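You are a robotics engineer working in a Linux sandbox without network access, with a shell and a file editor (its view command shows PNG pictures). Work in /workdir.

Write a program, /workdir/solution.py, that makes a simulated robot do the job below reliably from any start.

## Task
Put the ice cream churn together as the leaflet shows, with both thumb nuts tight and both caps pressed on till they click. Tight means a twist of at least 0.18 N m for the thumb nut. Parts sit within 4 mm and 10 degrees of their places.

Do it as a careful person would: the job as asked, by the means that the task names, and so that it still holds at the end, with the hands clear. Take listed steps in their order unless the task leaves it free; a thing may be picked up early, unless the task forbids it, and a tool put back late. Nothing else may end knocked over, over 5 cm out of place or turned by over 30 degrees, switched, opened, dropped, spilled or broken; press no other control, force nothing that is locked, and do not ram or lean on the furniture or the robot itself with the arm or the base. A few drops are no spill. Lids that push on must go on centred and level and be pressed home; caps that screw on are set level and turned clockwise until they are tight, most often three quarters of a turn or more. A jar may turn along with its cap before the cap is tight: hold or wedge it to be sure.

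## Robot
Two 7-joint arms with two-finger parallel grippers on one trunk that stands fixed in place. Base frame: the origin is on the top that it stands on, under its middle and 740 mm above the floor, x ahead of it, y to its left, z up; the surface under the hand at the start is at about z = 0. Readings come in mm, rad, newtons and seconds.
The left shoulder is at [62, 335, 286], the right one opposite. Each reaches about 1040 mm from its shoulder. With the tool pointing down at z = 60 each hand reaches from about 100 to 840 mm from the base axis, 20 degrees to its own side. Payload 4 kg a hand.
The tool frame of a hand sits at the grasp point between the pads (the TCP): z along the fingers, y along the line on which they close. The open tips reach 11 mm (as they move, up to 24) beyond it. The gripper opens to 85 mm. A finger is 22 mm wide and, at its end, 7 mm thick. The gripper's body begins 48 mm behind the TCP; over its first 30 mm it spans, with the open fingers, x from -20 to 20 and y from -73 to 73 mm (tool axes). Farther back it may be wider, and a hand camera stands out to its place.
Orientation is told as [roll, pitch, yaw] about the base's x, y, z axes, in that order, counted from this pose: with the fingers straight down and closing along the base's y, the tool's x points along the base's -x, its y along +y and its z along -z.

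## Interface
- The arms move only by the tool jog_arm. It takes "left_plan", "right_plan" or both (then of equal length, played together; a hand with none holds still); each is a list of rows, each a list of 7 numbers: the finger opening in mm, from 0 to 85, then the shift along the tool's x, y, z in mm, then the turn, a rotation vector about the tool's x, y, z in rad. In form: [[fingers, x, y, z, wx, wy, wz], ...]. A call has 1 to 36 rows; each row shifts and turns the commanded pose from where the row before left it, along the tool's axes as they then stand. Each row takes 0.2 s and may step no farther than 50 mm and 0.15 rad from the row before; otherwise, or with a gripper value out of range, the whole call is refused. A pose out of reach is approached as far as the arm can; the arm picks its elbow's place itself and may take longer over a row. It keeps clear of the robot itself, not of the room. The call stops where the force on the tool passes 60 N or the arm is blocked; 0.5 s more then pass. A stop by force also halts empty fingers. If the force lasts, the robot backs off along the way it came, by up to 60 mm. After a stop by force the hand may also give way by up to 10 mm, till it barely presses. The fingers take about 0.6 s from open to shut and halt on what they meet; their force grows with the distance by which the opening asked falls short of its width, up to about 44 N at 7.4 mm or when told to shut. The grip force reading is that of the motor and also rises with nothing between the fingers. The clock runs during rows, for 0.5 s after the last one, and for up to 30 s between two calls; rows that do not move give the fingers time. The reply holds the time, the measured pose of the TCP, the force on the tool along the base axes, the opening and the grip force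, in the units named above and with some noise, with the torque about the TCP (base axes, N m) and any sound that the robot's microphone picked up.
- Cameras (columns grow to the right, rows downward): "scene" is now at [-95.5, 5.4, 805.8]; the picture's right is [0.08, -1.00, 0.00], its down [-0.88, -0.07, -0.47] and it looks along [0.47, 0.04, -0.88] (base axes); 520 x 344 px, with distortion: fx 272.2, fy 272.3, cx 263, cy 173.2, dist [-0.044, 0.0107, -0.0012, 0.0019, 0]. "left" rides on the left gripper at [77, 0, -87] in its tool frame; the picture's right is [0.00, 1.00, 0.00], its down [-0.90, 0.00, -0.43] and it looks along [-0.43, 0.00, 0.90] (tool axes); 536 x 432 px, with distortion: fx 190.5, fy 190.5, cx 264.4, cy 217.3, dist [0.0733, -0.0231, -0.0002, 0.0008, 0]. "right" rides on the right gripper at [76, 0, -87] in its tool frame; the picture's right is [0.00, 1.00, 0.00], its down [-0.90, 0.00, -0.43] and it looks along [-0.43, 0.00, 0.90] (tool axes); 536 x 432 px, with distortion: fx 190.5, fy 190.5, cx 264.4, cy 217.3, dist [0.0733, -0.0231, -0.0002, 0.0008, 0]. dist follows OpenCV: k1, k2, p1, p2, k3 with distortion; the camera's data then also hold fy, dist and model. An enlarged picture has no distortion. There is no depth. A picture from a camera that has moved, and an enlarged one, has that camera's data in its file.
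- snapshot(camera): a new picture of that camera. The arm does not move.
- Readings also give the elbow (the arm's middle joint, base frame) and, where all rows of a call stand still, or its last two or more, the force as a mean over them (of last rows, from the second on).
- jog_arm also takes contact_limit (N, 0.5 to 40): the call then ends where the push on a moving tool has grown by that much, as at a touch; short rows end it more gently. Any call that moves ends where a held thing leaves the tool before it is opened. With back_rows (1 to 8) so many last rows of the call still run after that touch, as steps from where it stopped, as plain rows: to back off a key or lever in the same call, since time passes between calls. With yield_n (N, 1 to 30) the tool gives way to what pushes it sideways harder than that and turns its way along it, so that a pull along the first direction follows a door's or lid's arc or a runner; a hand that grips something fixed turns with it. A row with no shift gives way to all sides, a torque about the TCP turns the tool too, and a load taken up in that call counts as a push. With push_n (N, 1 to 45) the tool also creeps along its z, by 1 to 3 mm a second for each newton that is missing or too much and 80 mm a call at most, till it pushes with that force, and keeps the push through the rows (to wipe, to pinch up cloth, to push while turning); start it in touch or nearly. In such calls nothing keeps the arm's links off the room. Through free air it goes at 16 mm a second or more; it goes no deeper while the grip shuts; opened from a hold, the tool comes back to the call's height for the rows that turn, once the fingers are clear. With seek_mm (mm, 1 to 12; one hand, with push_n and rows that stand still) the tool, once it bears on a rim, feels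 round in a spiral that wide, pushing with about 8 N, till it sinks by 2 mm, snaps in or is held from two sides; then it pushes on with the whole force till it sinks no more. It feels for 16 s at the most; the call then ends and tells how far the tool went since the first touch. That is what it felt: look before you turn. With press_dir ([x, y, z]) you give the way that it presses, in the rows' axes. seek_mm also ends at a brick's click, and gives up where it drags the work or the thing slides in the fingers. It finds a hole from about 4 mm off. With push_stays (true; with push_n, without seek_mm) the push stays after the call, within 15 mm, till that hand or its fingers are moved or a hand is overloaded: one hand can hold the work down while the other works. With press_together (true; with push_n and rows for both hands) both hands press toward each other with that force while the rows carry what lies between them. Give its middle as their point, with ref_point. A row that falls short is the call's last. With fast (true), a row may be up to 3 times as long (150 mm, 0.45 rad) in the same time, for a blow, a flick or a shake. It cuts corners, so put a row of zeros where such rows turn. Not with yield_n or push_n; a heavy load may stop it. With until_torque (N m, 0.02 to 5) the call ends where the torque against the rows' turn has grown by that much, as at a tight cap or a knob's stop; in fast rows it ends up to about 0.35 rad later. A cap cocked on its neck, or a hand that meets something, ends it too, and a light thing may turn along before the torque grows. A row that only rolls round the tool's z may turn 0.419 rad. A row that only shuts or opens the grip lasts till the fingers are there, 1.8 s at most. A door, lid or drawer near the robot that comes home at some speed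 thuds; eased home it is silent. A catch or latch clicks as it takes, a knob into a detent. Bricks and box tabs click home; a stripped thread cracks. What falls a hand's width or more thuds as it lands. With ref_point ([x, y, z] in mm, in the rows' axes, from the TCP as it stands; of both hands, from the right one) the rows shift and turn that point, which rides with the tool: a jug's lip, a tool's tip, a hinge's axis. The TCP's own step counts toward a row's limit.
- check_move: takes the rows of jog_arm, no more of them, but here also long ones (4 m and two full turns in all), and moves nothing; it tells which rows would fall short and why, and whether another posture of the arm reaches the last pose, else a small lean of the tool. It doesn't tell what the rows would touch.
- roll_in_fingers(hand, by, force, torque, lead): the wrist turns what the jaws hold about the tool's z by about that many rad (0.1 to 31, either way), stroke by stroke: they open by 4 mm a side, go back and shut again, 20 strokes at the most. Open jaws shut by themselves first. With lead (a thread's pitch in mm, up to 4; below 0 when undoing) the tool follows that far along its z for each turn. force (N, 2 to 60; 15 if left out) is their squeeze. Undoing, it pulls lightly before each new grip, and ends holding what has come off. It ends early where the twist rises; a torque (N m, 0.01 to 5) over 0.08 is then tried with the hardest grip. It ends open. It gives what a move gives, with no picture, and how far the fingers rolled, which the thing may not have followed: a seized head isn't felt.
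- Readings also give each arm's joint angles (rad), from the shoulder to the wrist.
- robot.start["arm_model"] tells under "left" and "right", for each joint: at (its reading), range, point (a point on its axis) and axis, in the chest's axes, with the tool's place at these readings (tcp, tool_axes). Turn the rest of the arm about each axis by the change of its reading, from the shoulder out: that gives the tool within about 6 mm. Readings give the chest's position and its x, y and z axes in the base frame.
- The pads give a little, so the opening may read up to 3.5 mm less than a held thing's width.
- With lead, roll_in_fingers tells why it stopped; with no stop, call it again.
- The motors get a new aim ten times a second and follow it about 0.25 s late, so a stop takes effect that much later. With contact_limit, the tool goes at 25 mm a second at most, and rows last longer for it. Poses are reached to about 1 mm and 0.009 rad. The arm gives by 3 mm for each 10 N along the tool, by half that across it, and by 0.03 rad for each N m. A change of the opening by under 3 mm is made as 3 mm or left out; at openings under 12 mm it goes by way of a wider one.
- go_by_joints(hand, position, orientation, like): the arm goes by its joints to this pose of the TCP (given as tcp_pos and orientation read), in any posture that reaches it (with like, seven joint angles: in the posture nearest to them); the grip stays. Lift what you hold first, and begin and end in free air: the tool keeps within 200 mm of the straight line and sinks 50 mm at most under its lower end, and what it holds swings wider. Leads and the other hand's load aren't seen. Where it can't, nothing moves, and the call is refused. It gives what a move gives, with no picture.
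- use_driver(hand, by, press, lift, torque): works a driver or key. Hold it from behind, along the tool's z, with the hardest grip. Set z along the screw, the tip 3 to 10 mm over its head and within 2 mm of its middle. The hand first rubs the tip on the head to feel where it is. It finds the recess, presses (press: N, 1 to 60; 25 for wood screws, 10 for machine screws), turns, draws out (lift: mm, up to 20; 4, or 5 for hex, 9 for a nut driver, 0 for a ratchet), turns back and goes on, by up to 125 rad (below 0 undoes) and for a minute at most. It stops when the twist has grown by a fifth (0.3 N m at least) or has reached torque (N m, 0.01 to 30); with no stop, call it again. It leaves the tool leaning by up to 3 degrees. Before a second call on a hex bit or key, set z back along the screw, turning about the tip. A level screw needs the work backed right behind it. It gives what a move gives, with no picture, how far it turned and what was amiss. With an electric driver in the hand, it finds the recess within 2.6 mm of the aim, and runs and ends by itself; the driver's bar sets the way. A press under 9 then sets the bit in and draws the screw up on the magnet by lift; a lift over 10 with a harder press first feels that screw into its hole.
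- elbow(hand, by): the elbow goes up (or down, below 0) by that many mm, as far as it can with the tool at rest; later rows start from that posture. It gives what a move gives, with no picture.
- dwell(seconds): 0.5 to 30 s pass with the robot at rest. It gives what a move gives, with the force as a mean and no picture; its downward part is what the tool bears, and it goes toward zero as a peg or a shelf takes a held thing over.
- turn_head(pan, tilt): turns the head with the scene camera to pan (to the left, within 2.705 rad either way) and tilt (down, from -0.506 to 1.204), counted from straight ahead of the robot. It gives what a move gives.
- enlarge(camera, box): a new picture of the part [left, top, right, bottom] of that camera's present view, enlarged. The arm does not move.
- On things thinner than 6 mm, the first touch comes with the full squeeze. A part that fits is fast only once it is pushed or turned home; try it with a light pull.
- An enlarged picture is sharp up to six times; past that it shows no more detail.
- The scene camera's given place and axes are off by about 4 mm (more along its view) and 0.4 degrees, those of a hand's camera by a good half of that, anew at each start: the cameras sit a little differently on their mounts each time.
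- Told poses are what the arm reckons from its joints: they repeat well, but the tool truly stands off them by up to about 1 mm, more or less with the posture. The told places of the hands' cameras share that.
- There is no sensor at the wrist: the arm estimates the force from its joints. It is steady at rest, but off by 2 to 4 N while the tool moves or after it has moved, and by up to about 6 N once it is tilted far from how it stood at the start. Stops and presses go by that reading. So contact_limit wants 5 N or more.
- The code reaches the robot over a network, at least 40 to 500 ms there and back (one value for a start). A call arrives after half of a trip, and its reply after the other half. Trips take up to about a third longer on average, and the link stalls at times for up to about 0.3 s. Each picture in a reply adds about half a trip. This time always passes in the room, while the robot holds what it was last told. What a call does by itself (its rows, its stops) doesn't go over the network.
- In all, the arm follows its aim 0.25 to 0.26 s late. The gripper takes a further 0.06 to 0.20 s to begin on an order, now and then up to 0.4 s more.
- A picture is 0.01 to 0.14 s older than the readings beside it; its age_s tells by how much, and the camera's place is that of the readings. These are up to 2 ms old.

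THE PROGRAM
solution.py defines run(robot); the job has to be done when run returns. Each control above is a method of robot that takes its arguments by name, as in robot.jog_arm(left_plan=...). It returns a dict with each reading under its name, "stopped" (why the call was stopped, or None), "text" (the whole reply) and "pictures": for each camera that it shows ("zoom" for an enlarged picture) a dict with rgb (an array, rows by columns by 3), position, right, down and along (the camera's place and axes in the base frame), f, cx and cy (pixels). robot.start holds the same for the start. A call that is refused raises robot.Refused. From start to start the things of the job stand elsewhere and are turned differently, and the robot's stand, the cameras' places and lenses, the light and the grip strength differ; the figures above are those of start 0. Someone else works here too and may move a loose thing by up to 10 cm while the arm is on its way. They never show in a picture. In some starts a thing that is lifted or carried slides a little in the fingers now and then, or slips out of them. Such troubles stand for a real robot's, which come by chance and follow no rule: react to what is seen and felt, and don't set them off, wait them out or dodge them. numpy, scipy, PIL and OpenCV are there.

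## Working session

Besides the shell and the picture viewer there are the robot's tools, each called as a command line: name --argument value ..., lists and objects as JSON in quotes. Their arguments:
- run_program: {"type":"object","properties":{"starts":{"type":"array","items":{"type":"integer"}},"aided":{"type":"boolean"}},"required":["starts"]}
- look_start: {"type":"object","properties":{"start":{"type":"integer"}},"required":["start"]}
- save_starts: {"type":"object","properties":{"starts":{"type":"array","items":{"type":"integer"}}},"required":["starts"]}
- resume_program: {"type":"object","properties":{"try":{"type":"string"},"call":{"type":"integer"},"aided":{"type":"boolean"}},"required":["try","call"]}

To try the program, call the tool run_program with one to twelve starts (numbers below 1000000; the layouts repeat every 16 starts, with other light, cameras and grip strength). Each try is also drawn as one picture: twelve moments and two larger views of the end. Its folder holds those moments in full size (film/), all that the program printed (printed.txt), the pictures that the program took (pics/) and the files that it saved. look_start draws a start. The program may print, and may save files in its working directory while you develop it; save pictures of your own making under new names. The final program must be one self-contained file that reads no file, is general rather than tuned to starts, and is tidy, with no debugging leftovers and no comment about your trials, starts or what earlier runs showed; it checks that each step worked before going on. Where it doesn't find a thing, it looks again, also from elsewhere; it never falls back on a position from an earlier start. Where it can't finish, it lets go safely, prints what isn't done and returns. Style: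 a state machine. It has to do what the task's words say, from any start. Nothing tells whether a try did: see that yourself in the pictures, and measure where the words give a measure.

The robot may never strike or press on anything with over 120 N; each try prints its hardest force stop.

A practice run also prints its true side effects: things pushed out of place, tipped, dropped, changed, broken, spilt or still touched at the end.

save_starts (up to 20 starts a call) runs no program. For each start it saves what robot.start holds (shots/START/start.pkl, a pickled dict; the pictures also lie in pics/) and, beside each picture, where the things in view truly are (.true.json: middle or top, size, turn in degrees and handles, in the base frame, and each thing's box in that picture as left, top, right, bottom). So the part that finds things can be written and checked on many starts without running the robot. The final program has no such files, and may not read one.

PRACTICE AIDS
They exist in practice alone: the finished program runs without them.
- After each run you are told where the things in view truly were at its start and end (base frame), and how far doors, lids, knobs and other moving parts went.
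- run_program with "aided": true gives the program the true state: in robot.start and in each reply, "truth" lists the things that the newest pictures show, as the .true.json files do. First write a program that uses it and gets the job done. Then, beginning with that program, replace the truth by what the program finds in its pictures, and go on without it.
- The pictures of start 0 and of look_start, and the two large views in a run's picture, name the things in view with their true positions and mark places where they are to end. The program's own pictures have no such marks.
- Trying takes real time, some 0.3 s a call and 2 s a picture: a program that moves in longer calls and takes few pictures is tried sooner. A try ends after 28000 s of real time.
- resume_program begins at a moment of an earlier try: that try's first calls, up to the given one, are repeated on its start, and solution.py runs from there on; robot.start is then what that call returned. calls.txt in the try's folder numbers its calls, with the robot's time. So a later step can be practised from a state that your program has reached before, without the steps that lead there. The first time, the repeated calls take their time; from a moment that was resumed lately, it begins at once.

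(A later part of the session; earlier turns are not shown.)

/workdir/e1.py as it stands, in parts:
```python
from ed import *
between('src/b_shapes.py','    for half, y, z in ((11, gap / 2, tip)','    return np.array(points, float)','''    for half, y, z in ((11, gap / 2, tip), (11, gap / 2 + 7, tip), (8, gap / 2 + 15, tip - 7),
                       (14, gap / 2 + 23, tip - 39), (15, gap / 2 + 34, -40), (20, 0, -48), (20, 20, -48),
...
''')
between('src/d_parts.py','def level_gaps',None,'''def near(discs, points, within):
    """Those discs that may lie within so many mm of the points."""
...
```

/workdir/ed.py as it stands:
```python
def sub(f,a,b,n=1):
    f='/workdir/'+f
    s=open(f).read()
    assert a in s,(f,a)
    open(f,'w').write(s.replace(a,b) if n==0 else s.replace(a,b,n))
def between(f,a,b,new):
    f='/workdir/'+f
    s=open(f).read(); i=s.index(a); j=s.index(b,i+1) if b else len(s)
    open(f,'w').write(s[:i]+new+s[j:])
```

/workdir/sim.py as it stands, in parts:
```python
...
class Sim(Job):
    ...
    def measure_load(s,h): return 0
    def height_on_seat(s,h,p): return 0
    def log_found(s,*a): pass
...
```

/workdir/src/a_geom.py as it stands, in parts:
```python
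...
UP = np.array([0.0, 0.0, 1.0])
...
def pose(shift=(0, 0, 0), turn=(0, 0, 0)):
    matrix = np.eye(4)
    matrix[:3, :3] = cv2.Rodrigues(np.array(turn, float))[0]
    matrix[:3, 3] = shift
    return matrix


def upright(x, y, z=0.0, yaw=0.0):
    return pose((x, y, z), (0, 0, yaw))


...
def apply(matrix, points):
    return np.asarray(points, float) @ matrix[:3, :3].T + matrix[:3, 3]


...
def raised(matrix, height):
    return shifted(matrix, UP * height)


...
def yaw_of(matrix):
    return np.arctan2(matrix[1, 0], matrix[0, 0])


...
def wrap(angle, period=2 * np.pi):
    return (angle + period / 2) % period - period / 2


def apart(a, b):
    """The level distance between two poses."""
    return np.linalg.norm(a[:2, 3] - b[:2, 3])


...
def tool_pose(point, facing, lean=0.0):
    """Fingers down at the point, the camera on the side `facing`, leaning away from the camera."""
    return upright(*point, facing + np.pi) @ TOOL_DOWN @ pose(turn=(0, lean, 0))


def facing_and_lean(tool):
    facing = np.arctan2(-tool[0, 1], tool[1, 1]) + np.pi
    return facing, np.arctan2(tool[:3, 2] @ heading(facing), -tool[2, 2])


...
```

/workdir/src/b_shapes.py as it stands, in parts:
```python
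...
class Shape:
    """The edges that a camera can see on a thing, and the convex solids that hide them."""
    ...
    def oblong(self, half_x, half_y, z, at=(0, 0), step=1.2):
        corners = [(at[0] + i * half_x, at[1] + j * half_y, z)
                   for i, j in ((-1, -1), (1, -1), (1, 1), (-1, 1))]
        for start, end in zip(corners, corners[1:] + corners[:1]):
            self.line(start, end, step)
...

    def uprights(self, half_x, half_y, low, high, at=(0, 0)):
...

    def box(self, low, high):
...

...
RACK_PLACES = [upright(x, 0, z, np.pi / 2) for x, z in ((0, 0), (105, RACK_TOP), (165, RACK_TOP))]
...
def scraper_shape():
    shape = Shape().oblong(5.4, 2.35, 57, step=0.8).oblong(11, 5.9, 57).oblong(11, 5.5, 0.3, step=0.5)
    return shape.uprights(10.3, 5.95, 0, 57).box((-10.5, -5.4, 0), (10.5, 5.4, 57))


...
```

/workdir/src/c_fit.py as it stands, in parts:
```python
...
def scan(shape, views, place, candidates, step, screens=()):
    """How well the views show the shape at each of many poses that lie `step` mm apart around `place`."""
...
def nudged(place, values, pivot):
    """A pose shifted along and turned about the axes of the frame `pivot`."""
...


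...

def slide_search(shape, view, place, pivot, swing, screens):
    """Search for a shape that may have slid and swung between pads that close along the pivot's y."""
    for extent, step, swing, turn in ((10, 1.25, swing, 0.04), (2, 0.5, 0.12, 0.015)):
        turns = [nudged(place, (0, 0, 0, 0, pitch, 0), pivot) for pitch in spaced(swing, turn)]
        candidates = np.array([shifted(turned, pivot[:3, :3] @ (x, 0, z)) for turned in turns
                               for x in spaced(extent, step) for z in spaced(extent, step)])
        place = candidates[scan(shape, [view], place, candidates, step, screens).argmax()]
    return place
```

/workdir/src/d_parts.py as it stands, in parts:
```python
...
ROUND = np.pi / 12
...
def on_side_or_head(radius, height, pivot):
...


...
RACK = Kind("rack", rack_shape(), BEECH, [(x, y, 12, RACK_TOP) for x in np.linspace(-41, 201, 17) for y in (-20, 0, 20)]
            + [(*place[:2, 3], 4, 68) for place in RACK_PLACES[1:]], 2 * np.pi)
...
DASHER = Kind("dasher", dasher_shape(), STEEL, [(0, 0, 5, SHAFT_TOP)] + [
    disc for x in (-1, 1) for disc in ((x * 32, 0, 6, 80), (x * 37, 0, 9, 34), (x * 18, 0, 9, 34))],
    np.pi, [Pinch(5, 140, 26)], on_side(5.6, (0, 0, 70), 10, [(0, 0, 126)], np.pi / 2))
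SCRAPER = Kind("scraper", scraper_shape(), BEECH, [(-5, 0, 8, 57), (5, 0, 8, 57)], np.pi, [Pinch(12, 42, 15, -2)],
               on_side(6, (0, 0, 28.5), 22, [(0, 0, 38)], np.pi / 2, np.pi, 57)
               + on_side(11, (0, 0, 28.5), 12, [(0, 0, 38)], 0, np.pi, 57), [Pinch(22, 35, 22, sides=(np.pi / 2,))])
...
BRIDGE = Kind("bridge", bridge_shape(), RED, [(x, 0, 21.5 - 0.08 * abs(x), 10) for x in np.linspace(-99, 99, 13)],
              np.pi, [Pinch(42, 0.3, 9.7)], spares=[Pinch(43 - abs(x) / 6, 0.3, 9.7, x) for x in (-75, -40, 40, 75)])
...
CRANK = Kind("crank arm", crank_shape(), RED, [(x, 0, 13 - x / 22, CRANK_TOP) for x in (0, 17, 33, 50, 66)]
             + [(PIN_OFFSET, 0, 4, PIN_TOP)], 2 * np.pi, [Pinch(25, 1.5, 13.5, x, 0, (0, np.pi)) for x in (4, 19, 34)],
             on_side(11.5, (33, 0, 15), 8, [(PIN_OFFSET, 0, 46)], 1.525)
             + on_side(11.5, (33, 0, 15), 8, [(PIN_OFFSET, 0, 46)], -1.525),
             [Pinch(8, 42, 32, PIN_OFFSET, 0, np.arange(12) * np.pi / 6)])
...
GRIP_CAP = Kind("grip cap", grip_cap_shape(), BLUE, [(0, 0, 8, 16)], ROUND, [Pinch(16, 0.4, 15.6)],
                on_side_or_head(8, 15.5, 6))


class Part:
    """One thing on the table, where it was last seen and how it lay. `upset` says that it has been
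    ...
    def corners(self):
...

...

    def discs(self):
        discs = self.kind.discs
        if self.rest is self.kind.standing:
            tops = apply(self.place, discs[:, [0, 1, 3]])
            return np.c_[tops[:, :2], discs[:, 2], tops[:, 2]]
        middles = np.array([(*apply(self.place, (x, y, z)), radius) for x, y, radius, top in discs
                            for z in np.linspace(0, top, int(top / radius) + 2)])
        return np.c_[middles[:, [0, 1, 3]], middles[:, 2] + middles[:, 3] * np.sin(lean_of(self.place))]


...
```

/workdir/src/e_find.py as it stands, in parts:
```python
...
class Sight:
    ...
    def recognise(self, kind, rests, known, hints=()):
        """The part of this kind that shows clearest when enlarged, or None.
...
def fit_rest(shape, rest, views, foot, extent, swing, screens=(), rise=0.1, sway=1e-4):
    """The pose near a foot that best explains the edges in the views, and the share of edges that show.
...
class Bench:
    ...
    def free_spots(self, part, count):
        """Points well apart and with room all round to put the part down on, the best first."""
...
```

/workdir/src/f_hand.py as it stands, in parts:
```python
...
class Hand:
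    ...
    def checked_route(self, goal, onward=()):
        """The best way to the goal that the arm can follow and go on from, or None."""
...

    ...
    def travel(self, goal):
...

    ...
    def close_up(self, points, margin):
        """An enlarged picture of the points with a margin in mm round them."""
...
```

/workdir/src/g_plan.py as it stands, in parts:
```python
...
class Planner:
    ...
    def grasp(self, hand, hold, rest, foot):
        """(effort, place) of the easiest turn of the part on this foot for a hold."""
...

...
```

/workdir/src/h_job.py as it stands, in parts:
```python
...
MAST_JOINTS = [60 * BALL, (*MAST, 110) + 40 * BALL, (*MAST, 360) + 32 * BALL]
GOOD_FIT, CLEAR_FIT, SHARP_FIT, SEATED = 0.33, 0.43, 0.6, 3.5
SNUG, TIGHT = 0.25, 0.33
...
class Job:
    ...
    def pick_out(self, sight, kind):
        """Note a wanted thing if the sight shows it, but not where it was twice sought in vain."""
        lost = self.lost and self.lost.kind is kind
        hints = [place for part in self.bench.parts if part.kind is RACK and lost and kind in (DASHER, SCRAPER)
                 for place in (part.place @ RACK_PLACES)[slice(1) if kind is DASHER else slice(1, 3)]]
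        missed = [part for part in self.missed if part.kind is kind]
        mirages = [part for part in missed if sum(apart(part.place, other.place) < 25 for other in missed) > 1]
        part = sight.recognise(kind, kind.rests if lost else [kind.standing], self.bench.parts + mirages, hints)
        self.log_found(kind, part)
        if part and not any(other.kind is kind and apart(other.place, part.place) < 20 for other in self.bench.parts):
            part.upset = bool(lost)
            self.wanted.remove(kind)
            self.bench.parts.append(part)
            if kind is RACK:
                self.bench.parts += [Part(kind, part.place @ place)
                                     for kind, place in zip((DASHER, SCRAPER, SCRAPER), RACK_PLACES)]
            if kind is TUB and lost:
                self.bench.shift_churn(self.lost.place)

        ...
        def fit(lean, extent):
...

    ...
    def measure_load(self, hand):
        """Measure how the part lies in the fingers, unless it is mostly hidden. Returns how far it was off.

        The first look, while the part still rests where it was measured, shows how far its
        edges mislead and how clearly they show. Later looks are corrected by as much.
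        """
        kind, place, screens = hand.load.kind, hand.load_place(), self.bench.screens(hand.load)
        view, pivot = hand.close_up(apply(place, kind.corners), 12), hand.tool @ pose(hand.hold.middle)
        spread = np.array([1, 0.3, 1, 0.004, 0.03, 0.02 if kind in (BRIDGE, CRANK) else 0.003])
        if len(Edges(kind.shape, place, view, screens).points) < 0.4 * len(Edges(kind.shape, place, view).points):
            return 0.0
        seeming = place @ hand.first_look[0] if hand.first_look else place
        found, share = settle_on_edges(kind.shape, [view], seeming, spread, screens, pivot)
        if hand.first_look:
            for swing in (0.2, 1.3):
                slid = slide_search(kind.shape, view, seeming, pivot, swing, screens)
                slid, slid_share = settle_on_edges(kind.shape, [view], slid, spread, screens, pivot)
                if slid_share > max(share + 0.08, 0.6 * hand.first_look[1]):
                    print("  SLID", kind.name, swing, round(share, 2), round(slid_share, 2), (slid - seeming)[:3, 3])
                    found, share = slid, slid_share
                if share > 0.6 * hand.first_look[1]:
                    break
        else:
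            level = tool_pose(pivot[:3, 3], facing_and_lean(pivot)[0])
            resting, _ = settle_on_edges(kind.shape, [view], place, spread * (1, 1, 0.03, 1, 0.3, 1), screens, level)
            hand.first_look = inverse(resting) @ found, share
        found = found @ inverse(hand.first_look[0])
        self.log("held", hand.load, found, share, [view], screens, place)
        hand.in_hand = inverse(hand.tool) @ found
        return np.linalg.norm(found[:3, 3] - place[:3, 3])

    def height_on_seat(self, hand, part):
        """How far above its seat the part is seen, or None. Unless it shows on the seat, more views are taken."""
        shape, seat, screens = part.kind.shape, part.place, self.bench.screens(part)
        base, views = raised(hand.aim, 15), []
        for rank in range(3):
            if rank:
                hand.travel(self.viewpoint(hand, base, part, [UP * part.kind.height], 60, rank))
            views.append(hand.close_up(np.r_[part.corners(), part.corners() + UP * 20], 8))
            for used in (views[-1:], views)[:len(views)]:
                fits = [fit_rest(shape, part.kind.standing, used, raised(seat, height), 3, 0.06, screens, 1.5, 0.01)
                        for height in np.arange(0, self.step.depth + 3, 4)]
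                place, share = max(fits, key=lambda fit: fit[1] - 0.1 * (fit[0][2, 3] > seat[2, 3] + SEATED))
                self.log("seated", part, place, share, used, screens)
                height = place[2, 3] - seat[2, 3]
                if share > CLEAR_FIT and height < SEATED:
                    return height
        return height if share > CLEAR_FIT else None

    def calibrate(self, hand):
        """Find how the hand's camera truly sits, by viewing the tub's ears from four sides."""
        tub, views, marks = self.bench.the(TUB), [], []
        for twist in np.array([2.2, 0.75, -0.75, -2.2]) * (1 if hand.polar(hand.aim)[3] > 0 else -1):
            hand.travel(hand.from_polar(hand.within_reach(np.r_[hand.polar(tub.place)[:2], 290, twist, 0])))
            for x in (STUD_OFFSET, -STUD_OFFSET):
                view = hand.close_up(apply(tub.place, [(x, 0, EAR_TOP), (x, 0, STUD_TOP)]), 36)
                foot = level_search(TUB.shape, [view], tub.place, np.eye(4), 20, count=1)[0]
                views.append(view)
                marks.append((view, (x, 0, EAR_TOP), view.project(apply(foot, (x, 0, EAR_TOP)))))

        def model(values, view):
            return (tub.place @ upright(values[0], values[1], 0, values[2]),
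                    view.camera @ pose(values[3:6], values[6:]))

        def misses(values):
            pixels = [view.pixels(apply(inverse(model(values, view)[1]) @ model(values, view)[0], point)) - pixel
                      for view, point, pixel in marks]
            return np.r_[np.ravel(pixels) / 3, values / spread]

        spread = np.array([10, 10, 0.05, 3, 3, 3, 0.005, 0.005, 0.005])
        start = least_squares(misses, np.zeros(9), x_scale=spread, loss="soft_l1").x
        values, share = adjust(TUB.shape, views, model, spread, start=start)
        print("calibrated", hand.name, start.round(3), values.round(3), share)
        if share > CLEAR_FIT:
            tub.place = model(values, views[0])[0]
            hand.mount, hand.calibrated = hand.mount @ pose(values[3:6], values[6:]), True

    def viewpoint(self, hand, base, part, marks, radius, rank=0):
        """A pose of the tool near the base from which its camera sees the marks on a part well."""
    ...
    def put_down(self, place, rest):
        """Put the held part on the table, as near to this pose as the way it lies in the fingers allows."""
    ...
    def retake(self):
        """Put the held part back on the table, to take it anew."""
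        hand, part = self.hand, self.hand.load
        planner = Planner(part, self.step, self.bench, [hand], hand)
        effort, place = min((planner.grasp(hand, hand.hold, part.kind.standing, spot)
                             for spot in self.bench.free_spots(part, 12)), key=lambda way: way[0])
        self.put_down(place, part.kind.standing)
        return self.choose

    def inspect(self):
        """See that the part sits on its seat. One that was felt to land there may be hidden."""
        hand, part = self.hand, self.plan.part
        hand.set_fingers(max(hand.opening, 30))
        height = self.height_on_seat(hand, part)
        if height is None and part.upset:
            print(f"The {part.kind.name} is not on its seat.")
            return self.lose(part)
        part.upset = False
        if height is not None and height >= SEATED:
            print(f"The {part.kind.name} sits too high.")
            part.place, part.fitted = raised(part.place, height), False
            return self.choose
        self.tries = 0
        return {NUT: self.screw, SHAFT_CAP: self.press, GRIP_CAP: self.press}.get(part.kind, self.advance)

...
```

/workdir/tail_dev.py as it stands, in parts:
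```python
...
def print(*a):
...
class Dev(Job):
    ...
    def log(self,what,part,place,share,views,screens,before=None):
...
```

```bash
cd /workdir && python3 - <<'E'
from ed import sub,between
sub('src/b_shapes.py','''    shape = Shape().oblong(5.4, 2.35, 57, step=0.8).oblong(11, 5.9, 57).oblong(11, 5.5, 0.3, step=0.5)
    return shape.uprights(10.3, 5.95, 0, 57).box((-10.5, -5.4, 0), (10.5, 5.4, 57))
''','''    shape = Shape().oblong(5.4, 2.35, 57, step=0.8).oblong(11, 5.9, 57).oblong(11, 5.5, 0.3, step=0.8)
    shape.flanks = [(np.array(corner), 1.2, 0, 1.2, 57) for corner in product((-9.8, 9.8), (-4.8, 4.8))]
    return shape.box((-10.5, -5.4, 0), (10.5, 5.4, 57))
''')
between('src/c_fit.py','def slide_search',None,'''def slide_search(shape, view, place, pivot, swing, twist, screens):
    """Search for a shape that may have slid between pads that close along the pivot's y.

    It may also have turned about that axis by up to `swing`, and about the pivot's z by up to `twist`.
    """
    for extent, step, swing, twist in ((10, 1.25, swing, twist), (2, 0.5, 0.12, twist / 4)):
        turns = np.array([nudged(place, (0, 0, 0, 0, pitch, yaw), pivot)
                          for pitch in spaced(swing, step / 32) for yaw in spaced(twist, step / 64)])
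        shifts = np.array([pose(pivot[:3, :3] @ (x, 0, z)) - np.eye(4)
                           for x in spaced(extent, step) for z in spaced(extent, step)])
        candidates = (turns[:, None] + shifts).reshape(-1, 4, 4)
        place = candidates[scan(shape, [view], place, candidates, step, screens).argmax()]
    return place


''')
sub('src/h_job.py','''        view, pivot = hand.close_up(apply(place, kind.corners), 12), hand.tool @ pose(hand.hold.middle)
        spread = np.array([1, 0.3, 1, 0.004, 0.03, 0.02 if kind in (BRIDGE, CRANK) else 0.003])
''','''        view, twist = hand.close_up(apply(place, kind.corners), 12), 0.09 if kind in (BRIDGE, CRANK) else 0
        pivot = hand.tool @ pose(hand.hold.middle, (0, -facing_and_lean(hand.hold.tool)[1], 0))
        spread = np.array([1, 0.3, 1, 0.004, 0.03, 0.003 + twist / 5])
''')
sub('src/h_job.py','slide_search(kind.shape, view, seeming, pivot, swing, screens)','slide_search(kind.shape, view, seeming, pivot, swing, twist, screens)')
sub('src/h_job.py','''            level = tool_pose(pivot[:3, 3], facing_and_lean(pivot)[0])
''','''            level = tool_pose(pivot[:3, 3], facing_and_lean(hand.tool)[0])
''')
sub('src/h_job.py','''        hints = [place for part in self.bench.parts if part.kind is RACK and lost and kind in (DASHER, SCRAPER)
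                 for place in (part.place @ RACK_PLACES)[slice(1) if kind is DASHER else slice(1, 3)]]
        missed = [part for part in self.missed if part.kind is kind]
        mirages = [part for part in missed if sum(apart(part.place, other.place) < 25 for other in missed) > 1]
        part = sight.recognise(kind, kind.rests if lost else [kind.standing], self.bench.parts + mirages, hints)
        self.log_found(kind, part)
        if part and not any(other.kind is kind and apart(other.place, part.place) < 20 for other in self.bench.parts):
''','''        missed = [part for part in self.missed if part.kind is kind]
        known = self.bench.parts + [part for part in missed
                                    if sum(apart(part.place, other.place) < 25 for other in missed) > 1]

        def is_new(place):
            return all(apart(place, other.place) > 20 for other in known if other.kind is kind)

        hints = [part.place @ place for part in known if lost and part.kind is RACK
                 for racked, place in zip(RACKED, RACK_PLACES) if racked is kind and is_new(part.place @ place)]
        part = sight.recognise(kind, kind.rests if lost else [kind.standing], known, hints)
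        self.log_found(kind, part)
        if part and is_new(part.place):
''')
sub('src/h_job.py','''                self.bench.parts += [Part(kind, part.place @ place)
                                     for kind, place in zip((DASHER, SCRAPER, SCRAPER), RACK_PLACES)]
''','''                self.bench.parts += [Part(racked, part.place @ place) for racked, place in zip(RACKED, RACK_PLACES)]
''')
sub('src/d_parts.py','''                on_side_or_head(8, 15.5, 6))
''','''                on_side_or_head(8, 15.5, 6))
RACKED = (DASHER, SCRAPER, SCRAPER)
''')
between('src/h_job.py','    def height_on_seat','    def calibrate','''    def place_on_seat(self, hand, part):
        """Where on or above its seat the part is seen, or None. Unless it shows on the seat, more views are taken."""
        shape, seat, screens = part.kind.shape, part.place, self.bench.screens(part)
        turns, swing = (np.arange(0, part.rest.period, 0.4), 0.2) if part.upset else ([0], 0.06)
        feet = [seat @ upright(0, 0, height, turn) for height in np.arange(0, self.step.depth + 3, 4) for turn in turns]
        base, views = raised(hand.aim, 15), []
        for rank in range(3):
            if rank:
                hand.travel(self.viewpoint(hand, base, part, [UP * part.kind.height], 60, rank))
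            views.append(hand.close_up(np.r_[part.corners(), part.corners() + UP * 20], 8))
            for used in (views[-1:], views)[:len(views)]:
                fits = [fit_rest(shape, part.rest, used, foot, 3, swing, screens, 1.5, 0.01) for foot in feet]
                place, share = max(fits, key=lambda fit: fit[1] + 0.1 * part.sits_as(fit[0]))
                self.log("seated", part, place, share, used, screens)
                if share > CLEAR_FIT and part.sits_as(place):
                    return place
        return place if share > CLEAR_FIT else None

''')
sub('src/d_parts.py','''    def discs(self):
        discs = self.kind.discs
''','''    def sits_as(self, place):
        """Whether a pose is no higher than this part's and turned like it."""
        turn = wrap(yaw_of(place) - yaw_of(self.place), self.rest.period)
        return place[2, 3] < self.place[2, 3] + 3.5 and abs(turn) <= ROUND / 2

    def discs(self):
        discs = self.kind.discs
''')
sub('src/h_job.py','GOOD_FIT, CLEAR_FIT, SHARP_FIT, SEATED = 0.33, 0.43, 0.6, 3.5','GOOD_FIT, CLEAR_FIT, SHARP_FIT = 0.33, 0.43, 0.6')
sub('src/h_job.py','''        height = self.height_on_seat(hand, part)
        if height is None and part.upset:
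''','''        place = self.place_on_seat(hand, part)
        if place is None and part.upset:
''')
sub('src/h_job.py','''        if height is not None and height >= SEATED:
            print(f"The {part.kind.name} sits too high.")
            part.place, part.fitted = raised(part.place, height), False
''','''        if place is not None and not part.sits_as(place):
            print(f"The {part.kind.name} does not sit right.")
            part.place, part.fitted = upright(*place[:3, 3], yaw_of(place)), False
''')
sub('src/h_job.py','''        effort, place = min((planner.grasp(hand, hand.hold, part.kind.standing, spot)
                             for spot in self.bench.free_spots(part, 12)), key=lambda way: way[0])
        self.put_down(place, part.kind.standing)
''','''        places = [place for _, place in sorted((planner.grasp(hand, hand.hold, part.kind.standing, spot)
                                                for spot in self.bench.free_spots(part, 12)), key=lambda way: way[0])]
        reached = (place for place in places
                   if hand.checked_route(raised(place, 40) @ hand.hold.tool, [place @ hand.hold.tool] * 3))
        self.put_down(next(reached, places[0]), part.kind.standing)
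''')
sub('sim.py','def height_on_seat(s,h,p): return 0','def place_on_seat(s,h,p): return p.place')
E
grep -n "SEATED" src/*.py; sed -n '/def measure_load/,/def place_on_seat/p' src/h_job.py; ./build.sh tail_dev.py && python3 lint.py
```

```text
    def measure_load(self, hand):
        """Measure how the part lies in the fingers, unless it is mostly hidden. Returns how far it was off.

        The first look, while the part still rests where it was measured, shows how far its
        edges mislead and how clearly they show. Later looks are corrected by as much.
        """
        kind, place, screens = hand.load.kind, hand.load_place(), self.bench.screens(hand.load)
        view, twist = hand.close_up(apply(place, kind.corners), 12), 0.09 if kind in (BRIDGE, CRANK) else 0
        pivot = hand.tool @ pose(hand.hold.middle, (0, -facing_and_lean(hand.hold.tool)[1], 0))
        spread = np.array([1, 0.3, 1, 0.004, 0.03, 0.003 + twist / 5])
        if len(Edges(kind.shape, place, view, screens).points) < 0.4 * len(Edges(kind.shape, place, view).points):
            return 0.0
        seeming = place @ hand.first_look[0] if hand.first_look else place
        found, share = settle_on_edges(kind.shape, [view], seeming, spread, screens, pivot)
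        if hand.first_look:
            for swing in (0.2, 1.3):
                slid = slide_search(kind.shape, view, seeming, pivot, swing, twist, screens)
                slid, slid_share = settle_on_edges(kind.shape, [view], slid, spread, screens, pivot)
                if slid_share > max(share + 0.08, 0.6 * hand.first_look[1]):
                    print("  SLID", kind.name, swing, round(share, 2), round(slid_share, 2), (slid - seeming)[:3, 3])
                    found, share = slid, slid_share
                if share > 0.6 * hand.first_look[1]:
                    break
        else:
            level = tool_pose(pivot[:3, 3], facing_and_lean(hand.tool)[0])
            resting, _ = settle_on_edges(kind.shape, [view], place, spread * (1, 1, 0.03, 1, 0.3, 1), screens, level)
            hand.first_look = inverse(resting) @ found, share
        found = found @ inverse(hand.first_look[0])
        self.log("held", hand.load, found, share, [view], screens, place)
        hand.in_hand = inverse(hand.tool) @ found
        return np.linalg.norm(found[:3, 3] - place[:3, 3])

    def place_on_seat(self, hand, part):
unknown attrs ['records']
unused attrs []
unused globals ['run', 'true_place']
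long lines [2186, 2188, 2198, 2199, 2201, 2205, 2208, 2211, 2233] lines 2240
```

run_program --starts '[37,33,34,35]' --aided true

```text
start 37: the program ran to its end; ended at 1501 s after 683 calls; force stops 0; side effects: none; picture: runs/041_start37/film.png
truly, at the start (base frame, mm): churn tub middle [222.0, 106.0, 81.0], turned -23.0 degrees; cream can middle [177.0, -118.0, 53.0], turned 167.0 degrees; dasher shaft middle [165.0, -250.0, 83.0], turned 90.0 degrees; can lid middle [331.0, -107.0, 13.0], turned -119.0 degrees; wooden scraper middle [330.0, -250.0, 51.0], turned 90.0 degrees; wooden scraper middle [270.0, -250.0, 51.0], turned 90.0 degrees; bridge bar middle [174.0, 429.0, 5.0], turned 98.0 degrees; bearing collar middle [310.0, 327.0, 4.0], turned -149.0 degrees; crank arm middle [393.0, 36.0, 37.0], turned -85.0 degrees; crank grip middle [394.0, 457.0, 25.0], turned 35.0 degrees; thumb nut middle [259.0, 558.0, 8.0], turned 103.0 degrees; thumb nut middle [396.0, 253.0, 8.0], turned 87.0 degrees; shaft cap middle [299.0, 447.0, 9.0], turned -135.0 degrees; grip cap middle [227.0, 269.0, 8.0], turned -95.0 degrees
truly, at the end (base frame, mm): churn tub middle [222.0, 106.0, 81.0], turned -23.0 degrees; cream can middle [221.0, 107.0, 65.0], turned -110.0 degrees; can lid middle [222.0, 107.0, 124.0], turned -112.0 degrees; bridge bar middle [221.0, 107.0, 143.0], turned -23.0 degrees; bearing collar middle [221.0, 107.0, 152.0], turned 158.0 degrees; crank arm middle [250.0, 93.0, 193.0], turned -25.0 degrees; crank grip middle [281.0, 79.0, 194.0], turned -38.0 degrees; thumb nut middle [313.0, 68.0, 156.0], turned -12.0 degrees; thumb nut middle [131.0, 145.0, 156.0], turned 29.0 degrees; shaft cap middle [221.0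, 107.0, 181.0], turned 138.0 degrees; grip cap middle [282.0, 78.0, 228.0], turned -77.0 degrees
The scraper did not go in.
  SLID lid 0.2 0.14 0.75 [-0.19  0.31 -6.84]
  SLID collar 0.2 0.08 0.51 [-0.65  0.76  2.12]
The churn is put together.

start 33: the program ran to its end; ended at 1450 s after 608 calls; force stops 0; side effects: none; picture: runs/041_start33/film.png
truly, at the start (base frame, mm): churn tub middle [359.0, 17.0, 81.0], turned -59.0 degrees; cream can middle [151.0, -57.0, 53.0], turned -47.0 degrees; dasher shaft middle [81.0, -152.0, 83.0], turned 45.0 degrees; can lid middle [285.0, -215.0, 13.0], turned 150.0 degrees; wooden scraper middle [198.0, -269.0, 51.0], turned 45.0 degrees; wooden scraper middle [156.0, -226.0, 51.0], turned 45.0 degrees; bridge bar middle [539.0, 269.0, 5.0], turned 114.0 degrees; bearing collar middle [695.0, 220.0, 4.0], turned -133.0 degrees; crank arm middle [192.0, 222.0, 37.0], turned 162.0 degrees; crank grip middle [658.0, 116.0, 25.0], turned -177.0 degrees; thumb nut middle [288.0, 204.0, 8.0], turned 49.0 degrees; thumb nut middle [625.0, 324.0, 8.0], turned -27.0 degrees; shaft cap middle [682.0, 284.0, 9.0], turned 6.0 degrees; grip cap middle [488.0, 168.0, 8.0], turned 49.0 degrees; leaflet middle [390.0, 488.0, 133.0], turned 48.0 degrees
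truly, at the end (base frame, mm): churn tub middle [360.0, 18.0, 81.0], turned -59.0 degrees; cream can middle [359.0, 18.0, 65.0], turned 76.0 degrees; can lid middle [360.0, 18.0, 124.0], turned -135.0 degrees; wooden scraper middle [375.0, -9.0, 78.0], turned -60.0 degrees; bridge bar middle [359.0, 17.0, 143.0], turned 121.0 degrees; bearing collar middle [359.0, 18.0, 152.0], turned -103.0 degrees; crank arm middle [375.0, -10.0, 192.0], turned -60.0 degrees; crank grip middle [392.0, -39.0, 194.0], turned 153.0 degrees; thumb nut middle [411.0, -67.0, 156.0], turned 35.0 degrees; thumb nut middle [309.0, 103.0, 156.0], turned -76.0 degrees; shaft cap middle [359.0, 18.0, 181.0], turned -38.0 degrees; grip cap middle [393.0, -40.0, 228.0], turned 4.0 degrees; leaflet middle [390.0, 488.0, 133.0], turned 48.0 degrees
The churn is put together.

start 34: the program ran to its end; ended at 1380 s after 586 calls; force stops 0; side effects: none; picture: runs/041_start34/film.png
truly, at the start (base frame, mm): churn tub middle [392.0, 27.0, 81.0], turned -28.0 degrees; cream can middle [167.0, -58.0, 53.0], turned -154.0 degrees; dasher shaft middle [81.0, -152.0, 83.0], turned 45.0 degrees; can lid middle [301.0, -188.0, 13.0], turned 51.0 degrees; wooden scraper middle [198.0, -269.0, 51.0], turned 45.0 degrees; wooden scraper middle [156.0, -226.0, 51.0], turned 45.0 degrees; bridge bar middle [547.0, 292.0, 5.0], turned -127.0 degrees; bearing collar middle [586.0, 106.0, 4.0], turned 124.0 degrees; crank arm middle [648.0, 156.0, 37.0], turned -180.0 degrees; crank grip middle [627.0, 263.0, 25.0], turned 62.0 degrees; thumb nut middle [728.0, 180.0, 8.0], turned 141.0 degrees; thumb nut middle [301.0, 195.0, 8.0], turned -47.0 degrees; shaft cap middle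 [769.0, 368.0, 9.0], turned 165.0 degrees; grip cap middle [775.0, 240.0, 8.0], turned 106.0 degrees; leaflet middle [369.0, 471.0, 133.0], turned 39.0 degrees
truly, at the end (base frame, mm): churn tub middle [393.0, 27.0, 81.0], turned -27.0 degrees; cream can middle [394.0, 26.0, 65.0], turned 104.0 degrees; can lid middle [393.0, 26.0, 124.0], turned 87.0 degrees; wooden scraper middle [364.0, 40.0, 78.0], turned -26.0 degrees; bridge bar middle [392.0, 27.0, 143.0], turned 153.0 degrees; bearing collar middle [393.0, 27.0, 152.0], turned 39.0 degrees; crank arm middle [363.0, 41.0, 192.0], turned 155.0 degrees; crank grip middle [331.0, 56.0, 194.0], turned 20.0 degrees; thumb nut middle [481.0, -19.0, 156.0], turned 67.0 degrees; thumb nut middle [305.0, 72.0, 156.0], turned -79.0 degrees; shaft cap middle [393.0, 27.0, 181.0], turned 124.0 degrees; grip cap middle [331.0, 57.0, 227.0], turned 63.0 degrees; leaflet middle [369.0, 471.0, 133.0], turned 39.0 degrees
The churn is put together.

start 35: the program ran to its end; ended at 1709 s after 750 calls; force stops 0; side effects: none; picture: runs/041_start35/film.png
truly, at the start (base frame, mm): churn tub middle [241.0, 134.0, 81.0], turned -52.0 degrees; cream can middle [390.0, -98.0, 53.0], turned -22.0 degrees; dasher shaft middle [81.0, -152.0, 83.0], turned 45.0 degrees; can lid middle [297.0, -201.0, 13.0], turned -50.0 degrees; wooden scraper middle [198.0, -269.0, 51.0], turned 45.0 degrees; wooden scraper middle [156.0, -226.0, 51.0], turned 45.0 degrees; bridge bar middle [555.0, 436.0, 5.0], turned 41.0 degrees; bearing collar middle [491.0, 69.0, 4.0], turned 101.0 degrees; crank arm middle [548.0, 228.0, 37.0], turned -164.0 degrees; crank grip middle [577.0, 367.0, 25.0], turned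 -104.0 degrees; thumb nut middle [475.0, 164.0, 8.0], turned -171.0 degrees; thumb nut middle [668.0, 156.0, 8.0], turned -114.0 degrees; shaft cap middle [380.0, 49.0, 9.0], turned -81.0 degrees; grip cap middle [298.0, 259.0, 8.0], turned -68.0 degrees; leaflet middle [417.0, 507.0, 133.0], turned 43.0 degrees
truly, at the end (base frame, mm): churn tub middle [241.0, 134.0, 81.0], turned -52.0 degrees; cream can middle [242.0, 134.0, 65.0], turned 46.0 degrees; can lid middle [242.0, 134.0, 124.0], turned 4.0 degrees; bridge bar middle [241.0, 134.0, 143.0], turned -52.0 degrees; bearing collar middle [241.0, 135.0, 152.0], turned 80.0 degrees; crank arm middle [220.0, 159.0, 192.0], turned 129.0 degrees; crank grip middle [198.0, 185.0, 194.0], turned -154.0 degrees; thumb nut middle [180.0, 212.0, 156.0], turned -130.0 degrees; thumb nut middle [302.0, 56.0, 156.0], turned -168.0 degrees; shaft cap middle [241.0, 134.0, 182.0], turned -86.0 degrees; grip cap middle [197.0, 186.0, 227.0], turned -164.0 degrees; leaflet middle [417.0, 507.0, 133.0], turned 43.0 degrees
  SLID cream can 0.2 0.46 0.76 [ 0.11 -0.58 -4.39]
  SLID dasher 0.2 0.47 0.72 [ 0.9  -0.02 -1.97]
  SLID thumb nut 0.2 0.16 0.7 [-0.15  0.17 -2.39]
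  SLID grip cap 0.2 0.31 0.54 [ 0.18 -0.22  1.18]
The churn is put together.
```

```bash
cd /workdir && python3 an.py 041 && for s in 041_start37 041_start33 041_start35 040_start38 041_start34; do echo $s; grep -E "  press|heard|seated (grip|shaft) cap|  roll" runs/$s/log.txt | cut -c1-200 | tail -22 | grep -v "fingers rolled"; done
```

```text
== 041_start33
  down 6 off seat [-0.6  2.1 45.1] force [-1.1 -0.2  2.5]
The churn is put together.
== 041_start34
[30] seated scraper 0.24 err [3.3, 0.0, -10.8]
The churn is put together.
== 041_start35
  SLID cream can 0.2 0.46 0.76 [ 0.11 -0.58 -4.39]
  SLID dasher 0.2 0.47 0.72 [ 0.9  -0.02 -1.97]
PLAN scraper left effort 13.3 rest 0 polar [ -1.41 568.67 81.22 0.6 0. ] spot (0, ([ 180.24, -137.76]), ([ -1.33, 487.01, 59.22, -0.87, 0. ])) call 260 t 321.3
PLAN scraper left effort 14.0 rest 0 polar [ -1.35 618.13 81.21 0.58 -0. ] spot (0, ([ 198. , -155.36]), ([ -1.3 , 508.55, 59.22, -0.9 , 0. ])) call 319 t 417.1
  down 6 off seat [-0.3  0.2 28.7] force [1.  1.6 0.4]
  down 12 off seat [-0.8  0.4 27. ] force [-0.2  0.6 -0.5]
[39] seated scraper 0.44 err [-1.3, 2.2, -19.6]
  down 6 off seat [-0.   0.1  7. ] force [ 0.3  1.6 -0.9]
  SLID thumb nut 0.2 0.16 0.7 [-0.15  0.17 -2.39]
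[103] held crank grip 0.09 err [0.6, -0.3, 2.9]
[104] held crank grip 0.09 err [0.1, -0.6, 2.8]
  SLID grip cap 0.2 0.31 0.54 [ 0.18 -0.22  1.18]
The churn is put together.
== 041_start37
  down 6 off seat [-1.  -0.2 26.1] force [-1.2 -0.7  1.9]
  down 12 off seat [-0.9 -0.3 26.1] force [-0.7  0.4  1.4]
  down 20 off seat [-1.  -0.1 26. ] force [-0.1  0.3  1.5]
The scraper did not go in.
  down 6 off seat [-0.2 -0.4 25.8] force [-0.4  0.3  1.8]
  SLID lid 0.2 0.14 0.75 [-0.19  0.31 -6.84]
  SLID collar 0.2 0.08 0.51 [-0.65  0.76  2.12]
[87] held shaft cap 0.17 err [-1.0, -0.0, 0.1]
The churn is put together.
041_start37
  roll 14.992 False
  roll 14.992 False
  roll 7.732 True
  roll 2.007 False
  roll 0.035 True
  roll 14.992 False
  roll 14.486 False
  roll 8.552 True
  roll 0.768 True
  roll 2.007 False
[91] seated shaft cap 0.67 at [222.5 105.5 172.8] -57.7 moved [1.  0.4 0.8] [0.1 0.3 0. ] | true-mine [0.5 0.5 0.2] yaw 137.0 tilt 0 z [173.0, 191.0]
  press shaft cap 14 [-3.2  1.7 15.6] [ 0.43 -0.62  0.32] 0
    * 599 heard: snap
  press shaft cap 24 [-4.8  3.6 23.9] [ 0.03 -1.62 -0.88] 1
[107] seated grip cap 0.72 at [283.4  79.  220. ] 64.9 moved [0.5 0.1 0.8] [ 1.5  0.1 -0. ] | true-mine [0.4 0.1 1. ] yaw -76.0 tilt 2 z [220.0, 237.0]
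    * 678 heard: snap
  press grip cap 14 [ 3.1 -2.8 12.9] [ 2.66  0.9  -3.64] 2
041_start33
  roll 14.992 False
  roll 13.963 False
  roll 9.861 True
  roll 2.007 False
  roll 0.035 True
  roll 14.992 False
  roll 14.137 False
  roll 8.954 True
  roll 2.007 False
  roll 0.401 True
[86] seated shaft cap 0.67 at [359.3  16.8 172.6] -44.4 moved [-0.2 -0.4  0.7] [ 0.1  0.6 -0. ] | true-mine [-0.3  0.3  0.4] yaw -38.0 tilt 1 z [172.0, 191.0]
  press shaft cap 14 [-1.2  0.4 13.9] [ 0.94 -1.27 -0.32] 0
    * 524 heard: snap
  press shaft cap 24 [-2.9  3.2 25.2] [ 1.24 -1.17 -1.22] 1
[102] seated grip cap 0.64 at [393.8 -42.  219.6] -44.6 moved [-0.2 -0.4  0.2] [ 0.2  1.3 -0. ] | true-mine [0.1 0.1 0.4] yaw 4.0 tilt 2 z [220.0, 237.0]
  press grip cap 14 [ 0.8 -3.  13.3] [ 1.41 -1.94 -3.22] 1
    * 603 heard: snap, pop
  press grip cap 24 [ 2.7 -5.8 22.9] [ 2.01 -4.44 -4.92] 1
    * 604 heard: snap
041_start35
  roll 14.992 False
  roll 13.614 False
  roll 8.744 True
  roll 2.007 False
  roll 2.007 False
  roll 14.992 False
  roll 14.137 False
  roll 12.566 False
  roll 9.425 False
  roll 6.336 True
  roll 2.007 False
  roll 2.007 False
[97] seated shaft cap 0.57 at [240.1 135.7 172.8] -51.2 moved [-0.4 -0.4  0.8] [ 0. -0.  0.] | true-mine [-0.1  0.3  0.2] yaw -86.0 tilt 0 z [173.0, 191.0]
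  press shaft cap 14 [-1.9  2.5 13.7] [ 1.17 -1.38  0.11] 1
[113] seated grip cap 0.74 at [197.3 188.8 219.8] -51.4 moved [-0.2 -0.1  0.9] [ 0. -1.  0.] | true-mine [0.8 0.1 1.2] yaw -164.0 tilt 2 z [220.0, 237.0]
  press grip cap 14 [-3.4  5.3 13.2] [ 0.23 -0.52 -1.57] 1
  press grip cap 24 [-7.6  6.6 23. ] [ 0.33  0.48 -3.67] 1
  press grip cap 34 [-8.4 10.3 29.4] [-1.37  0.88 -5.47] 1
    * 746 heard: snap
040_start38
  roll 12.217 False
  roll 9.425 False
  roll 9.425 False
  roll 7.086 True
  roll 0.663 True
  roll 2.007 False
  roll 14.992 False
  roll 14.137 False
  roll 8.744 True
  roll 2.007 False
  roll 1.012 True
[95] seated shaft cap 0.58 at [150.5 133.7 173.5] -71.6 moved [-0.1  0.   1.6] [ 0.   0.4 -0. ] | true-mine [-0.5  0.4 -0.5] yaw 58.0 tilt 0 z [173.0, 191.0]
  press shaft cap 14 [-0.4  1.2 12.7] [ 0.58 -0.86 -0.15] 0
    * 691 heard: snap
  press shaft cap 24 [-0.4  4.7 24.9] [ 0.98 -1.06 -1.05] 1
[111] seated grip cap 0.67 at [152.7  65.6 218.6] -72.3 moved [-0.4  0.1  0.2] [0.3 0.8 0. ] | true-mine [ 0.3 -0.4  1.4] yaw 145.0 tilt 2 z [220.0, 237.0]
  press grip cap 14 [-0.4 -2.4 13.1] [ 0.64 -2.94 -2.62] 1
    * 775 heard: snap
  press grip cap 24 [ 0.  -6.2 22.5] [ 0.24 -4.74 -4.02] 2
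041_start34
  roll 14.992 False
  roll 13.788 False
  roll 9.006 True
  roll 0.035 True
  roll 2.007 False
  roll 14.992 False
  roll 13.788 False
  roll 8.779 True
  roll 2.007 False
  roll 0.035 True
[81] seated shaft cap 0.7 at [390.3  26.1 172.3] -40.3 moved [ 0.3 -0.3  0.2] [ 0.2 -0.  -0. ] | true-mine [0.7 0.9 0.7] yaw 124.0 tilt 0 z [173.0, 191.0]
  press shaft cap 14 [-2.1  1.8 13.5] [ 1.54 -1.92 -0.17] 0
    * 510 heard: snap
  press shaft cap 24 [-1.2  4.2 23.6] [ 2.44 -2.72 -1.27] 1
[95] seated grip cap 0.74 at [327.4  54.1 221.2] -38.8 moved [ 0.4 -0.6  2.6] [ 0.4 -1.   0. ] | true-mine [ 0.7  0.9 -1.2] yaw 67.0 tilt 2 z [220.0, 236.0]
  press grip cap 14 [-6.   2.1 13.5] [-0.98 -1.19 -1.52] 1
  press grip cap 24 [-9.   6.6 22.9] [-1.48 -1.39 -2.92] 1
    * 582 heard: snap
```

```bash
cd /workdir && grep -E "fingers rolled" runs/041_start35/log.txt | cut -c1-330; grep -n -B8 -A3 "press shaft cap 14" runs/041_start35/log.txt | cut -c1-260; grep -n -i "heard" runs/041_start35/log.txt runs/041_start35/calls.txt | cut -c1-200; ls runs/041_start35 | grep -v fit; tail -5 runs/041_start35/calls.txt | cut -c1-200
```

```text
    * 524 fingers rolled: 14.992 | strokes: 6
    * 526 fingers rolled: 13.614 | strokes: 5
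    * 528 fingers rolled: 8.744 | strokes: 6 | stopped: the twist at the wrist rose to the torque asked for
    * 530 fingers rolled: 2.007 | strokes: 3
    * 532 fingers rolled: 2.007 | strokes: 3
    * 578 fingers rolled: 14.992 | strokes: 6
    * 580 fingers rolled: 14.137 | strokes: 6
    * 582 fingers rolled: 12.566 | strokes: 5
    * 584 fingers rolled: 9.425 | strokes: 8
    * 586 fingers rolled: 6.336 | strokes: 5 | stopped: the twist at the wrist rose to the torque asked for
    * 588 fingers rolled: 2.007 | strokes: 2
    * 590 fingers rolled: 2.007 | strokes: 3
187-[92] locate shaft cap 0.52 at [380.1  48.9  -0. ] -45.0 moved [-0.  -0.2 -0. ] [-0.  0.  0.] | true-mine [-0.1  0.1  0. ] yaw -81.0 tilt 0 z [0.0, 18.0]
188-gap 21.5 force [ 1.2  1.4 -0.5] tool [-0.36  0.54 -0.4 ]
189-[93] held shaft cap 0.43 at [379.9  49.   -0. ] -44.9 moved [-0.2 -0.  -0. ] [0.  0.3 0. ] | true-mine [ 0. -0.  0.] yaw -81.0 tilt 0 z [0.0, 18.0]
190-[94] locate dasher 0.79 at [241.  135.1  16. ] -51.2 moved [ 0.4 -0.4  0. ] [-0.1 -0.2  0. ] | true-mine [ 0.2 -0.4  0. ] yaw 128.0 tilt 0 z [16.0, 183.0]
191-[95] held shaft cap 0.46 at [222.5 159.8 201.3] -50.9 moved [-0.2  0.  -0.2] [ 0.   0.3 -0. ] | true-mine [0.4 0.2 0.7] yaw -87.0 tilt 0 z [202.0, 220.0]
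192-[96] held shaft cap 0.4 at [240.7 135.9 191.7] -50.8 moved [-0.   0.  -0.1] [ 0.  -0.2  0. ] | true-mine [0.4 0.  0.3] yaw -86.0 tilt 1 z [192.0, 210.0]
193-  down 6 off seat [ 0.4 -0.7  0.3] force [-0.7  0.6  0.6]
194-[97] seated shaft cap 0.57 at [240.1 135.7 172.8] -51.2 moved [-0.4 -0.4  0.8] [ 0. -0.  0.] | true-mine [-0.1  0.3  0.2] yaw -86.0 tilt 0 z [173.0, 191.0]
195:  press shaft cap 14 [-1.9  2.5 13.7] [ 1.17 -1.38  0.11] 1
196-PLAN crank grip left effort 2.4 rest 0 polar [  0.07 501.81  37.82  -0.07  -0.  ] spot None call 668 t 1560.8
197-[98] locate crank grip 0.81 at [576.4 366.9  -0. ] 0.0 moved [13.1 -0.5 -0. ] [ 0. -0.  0.] | true-mine [0.6 0.1 0. ] yaw -104.0 tilt 0 z [0.0, 50.0]
198-PLAN crank grip left effort 2.4 rest 0 polar [  0.06 514.88  37.81  -0.06   0.  ] spot None call 672 t 1567.6
runs/041_start35/log.txt:224:    * 746 heard: snap
calls.txt
film
film.png
log.txt
pics
printed.txt
records.pkl
solution.py
746 1696.4 s jog_arm
747 1698.0 s jog_arm
748 1698.1 s check_move
749 1704.5 s jog_arm
750 1709.0 s go_by_joints
```

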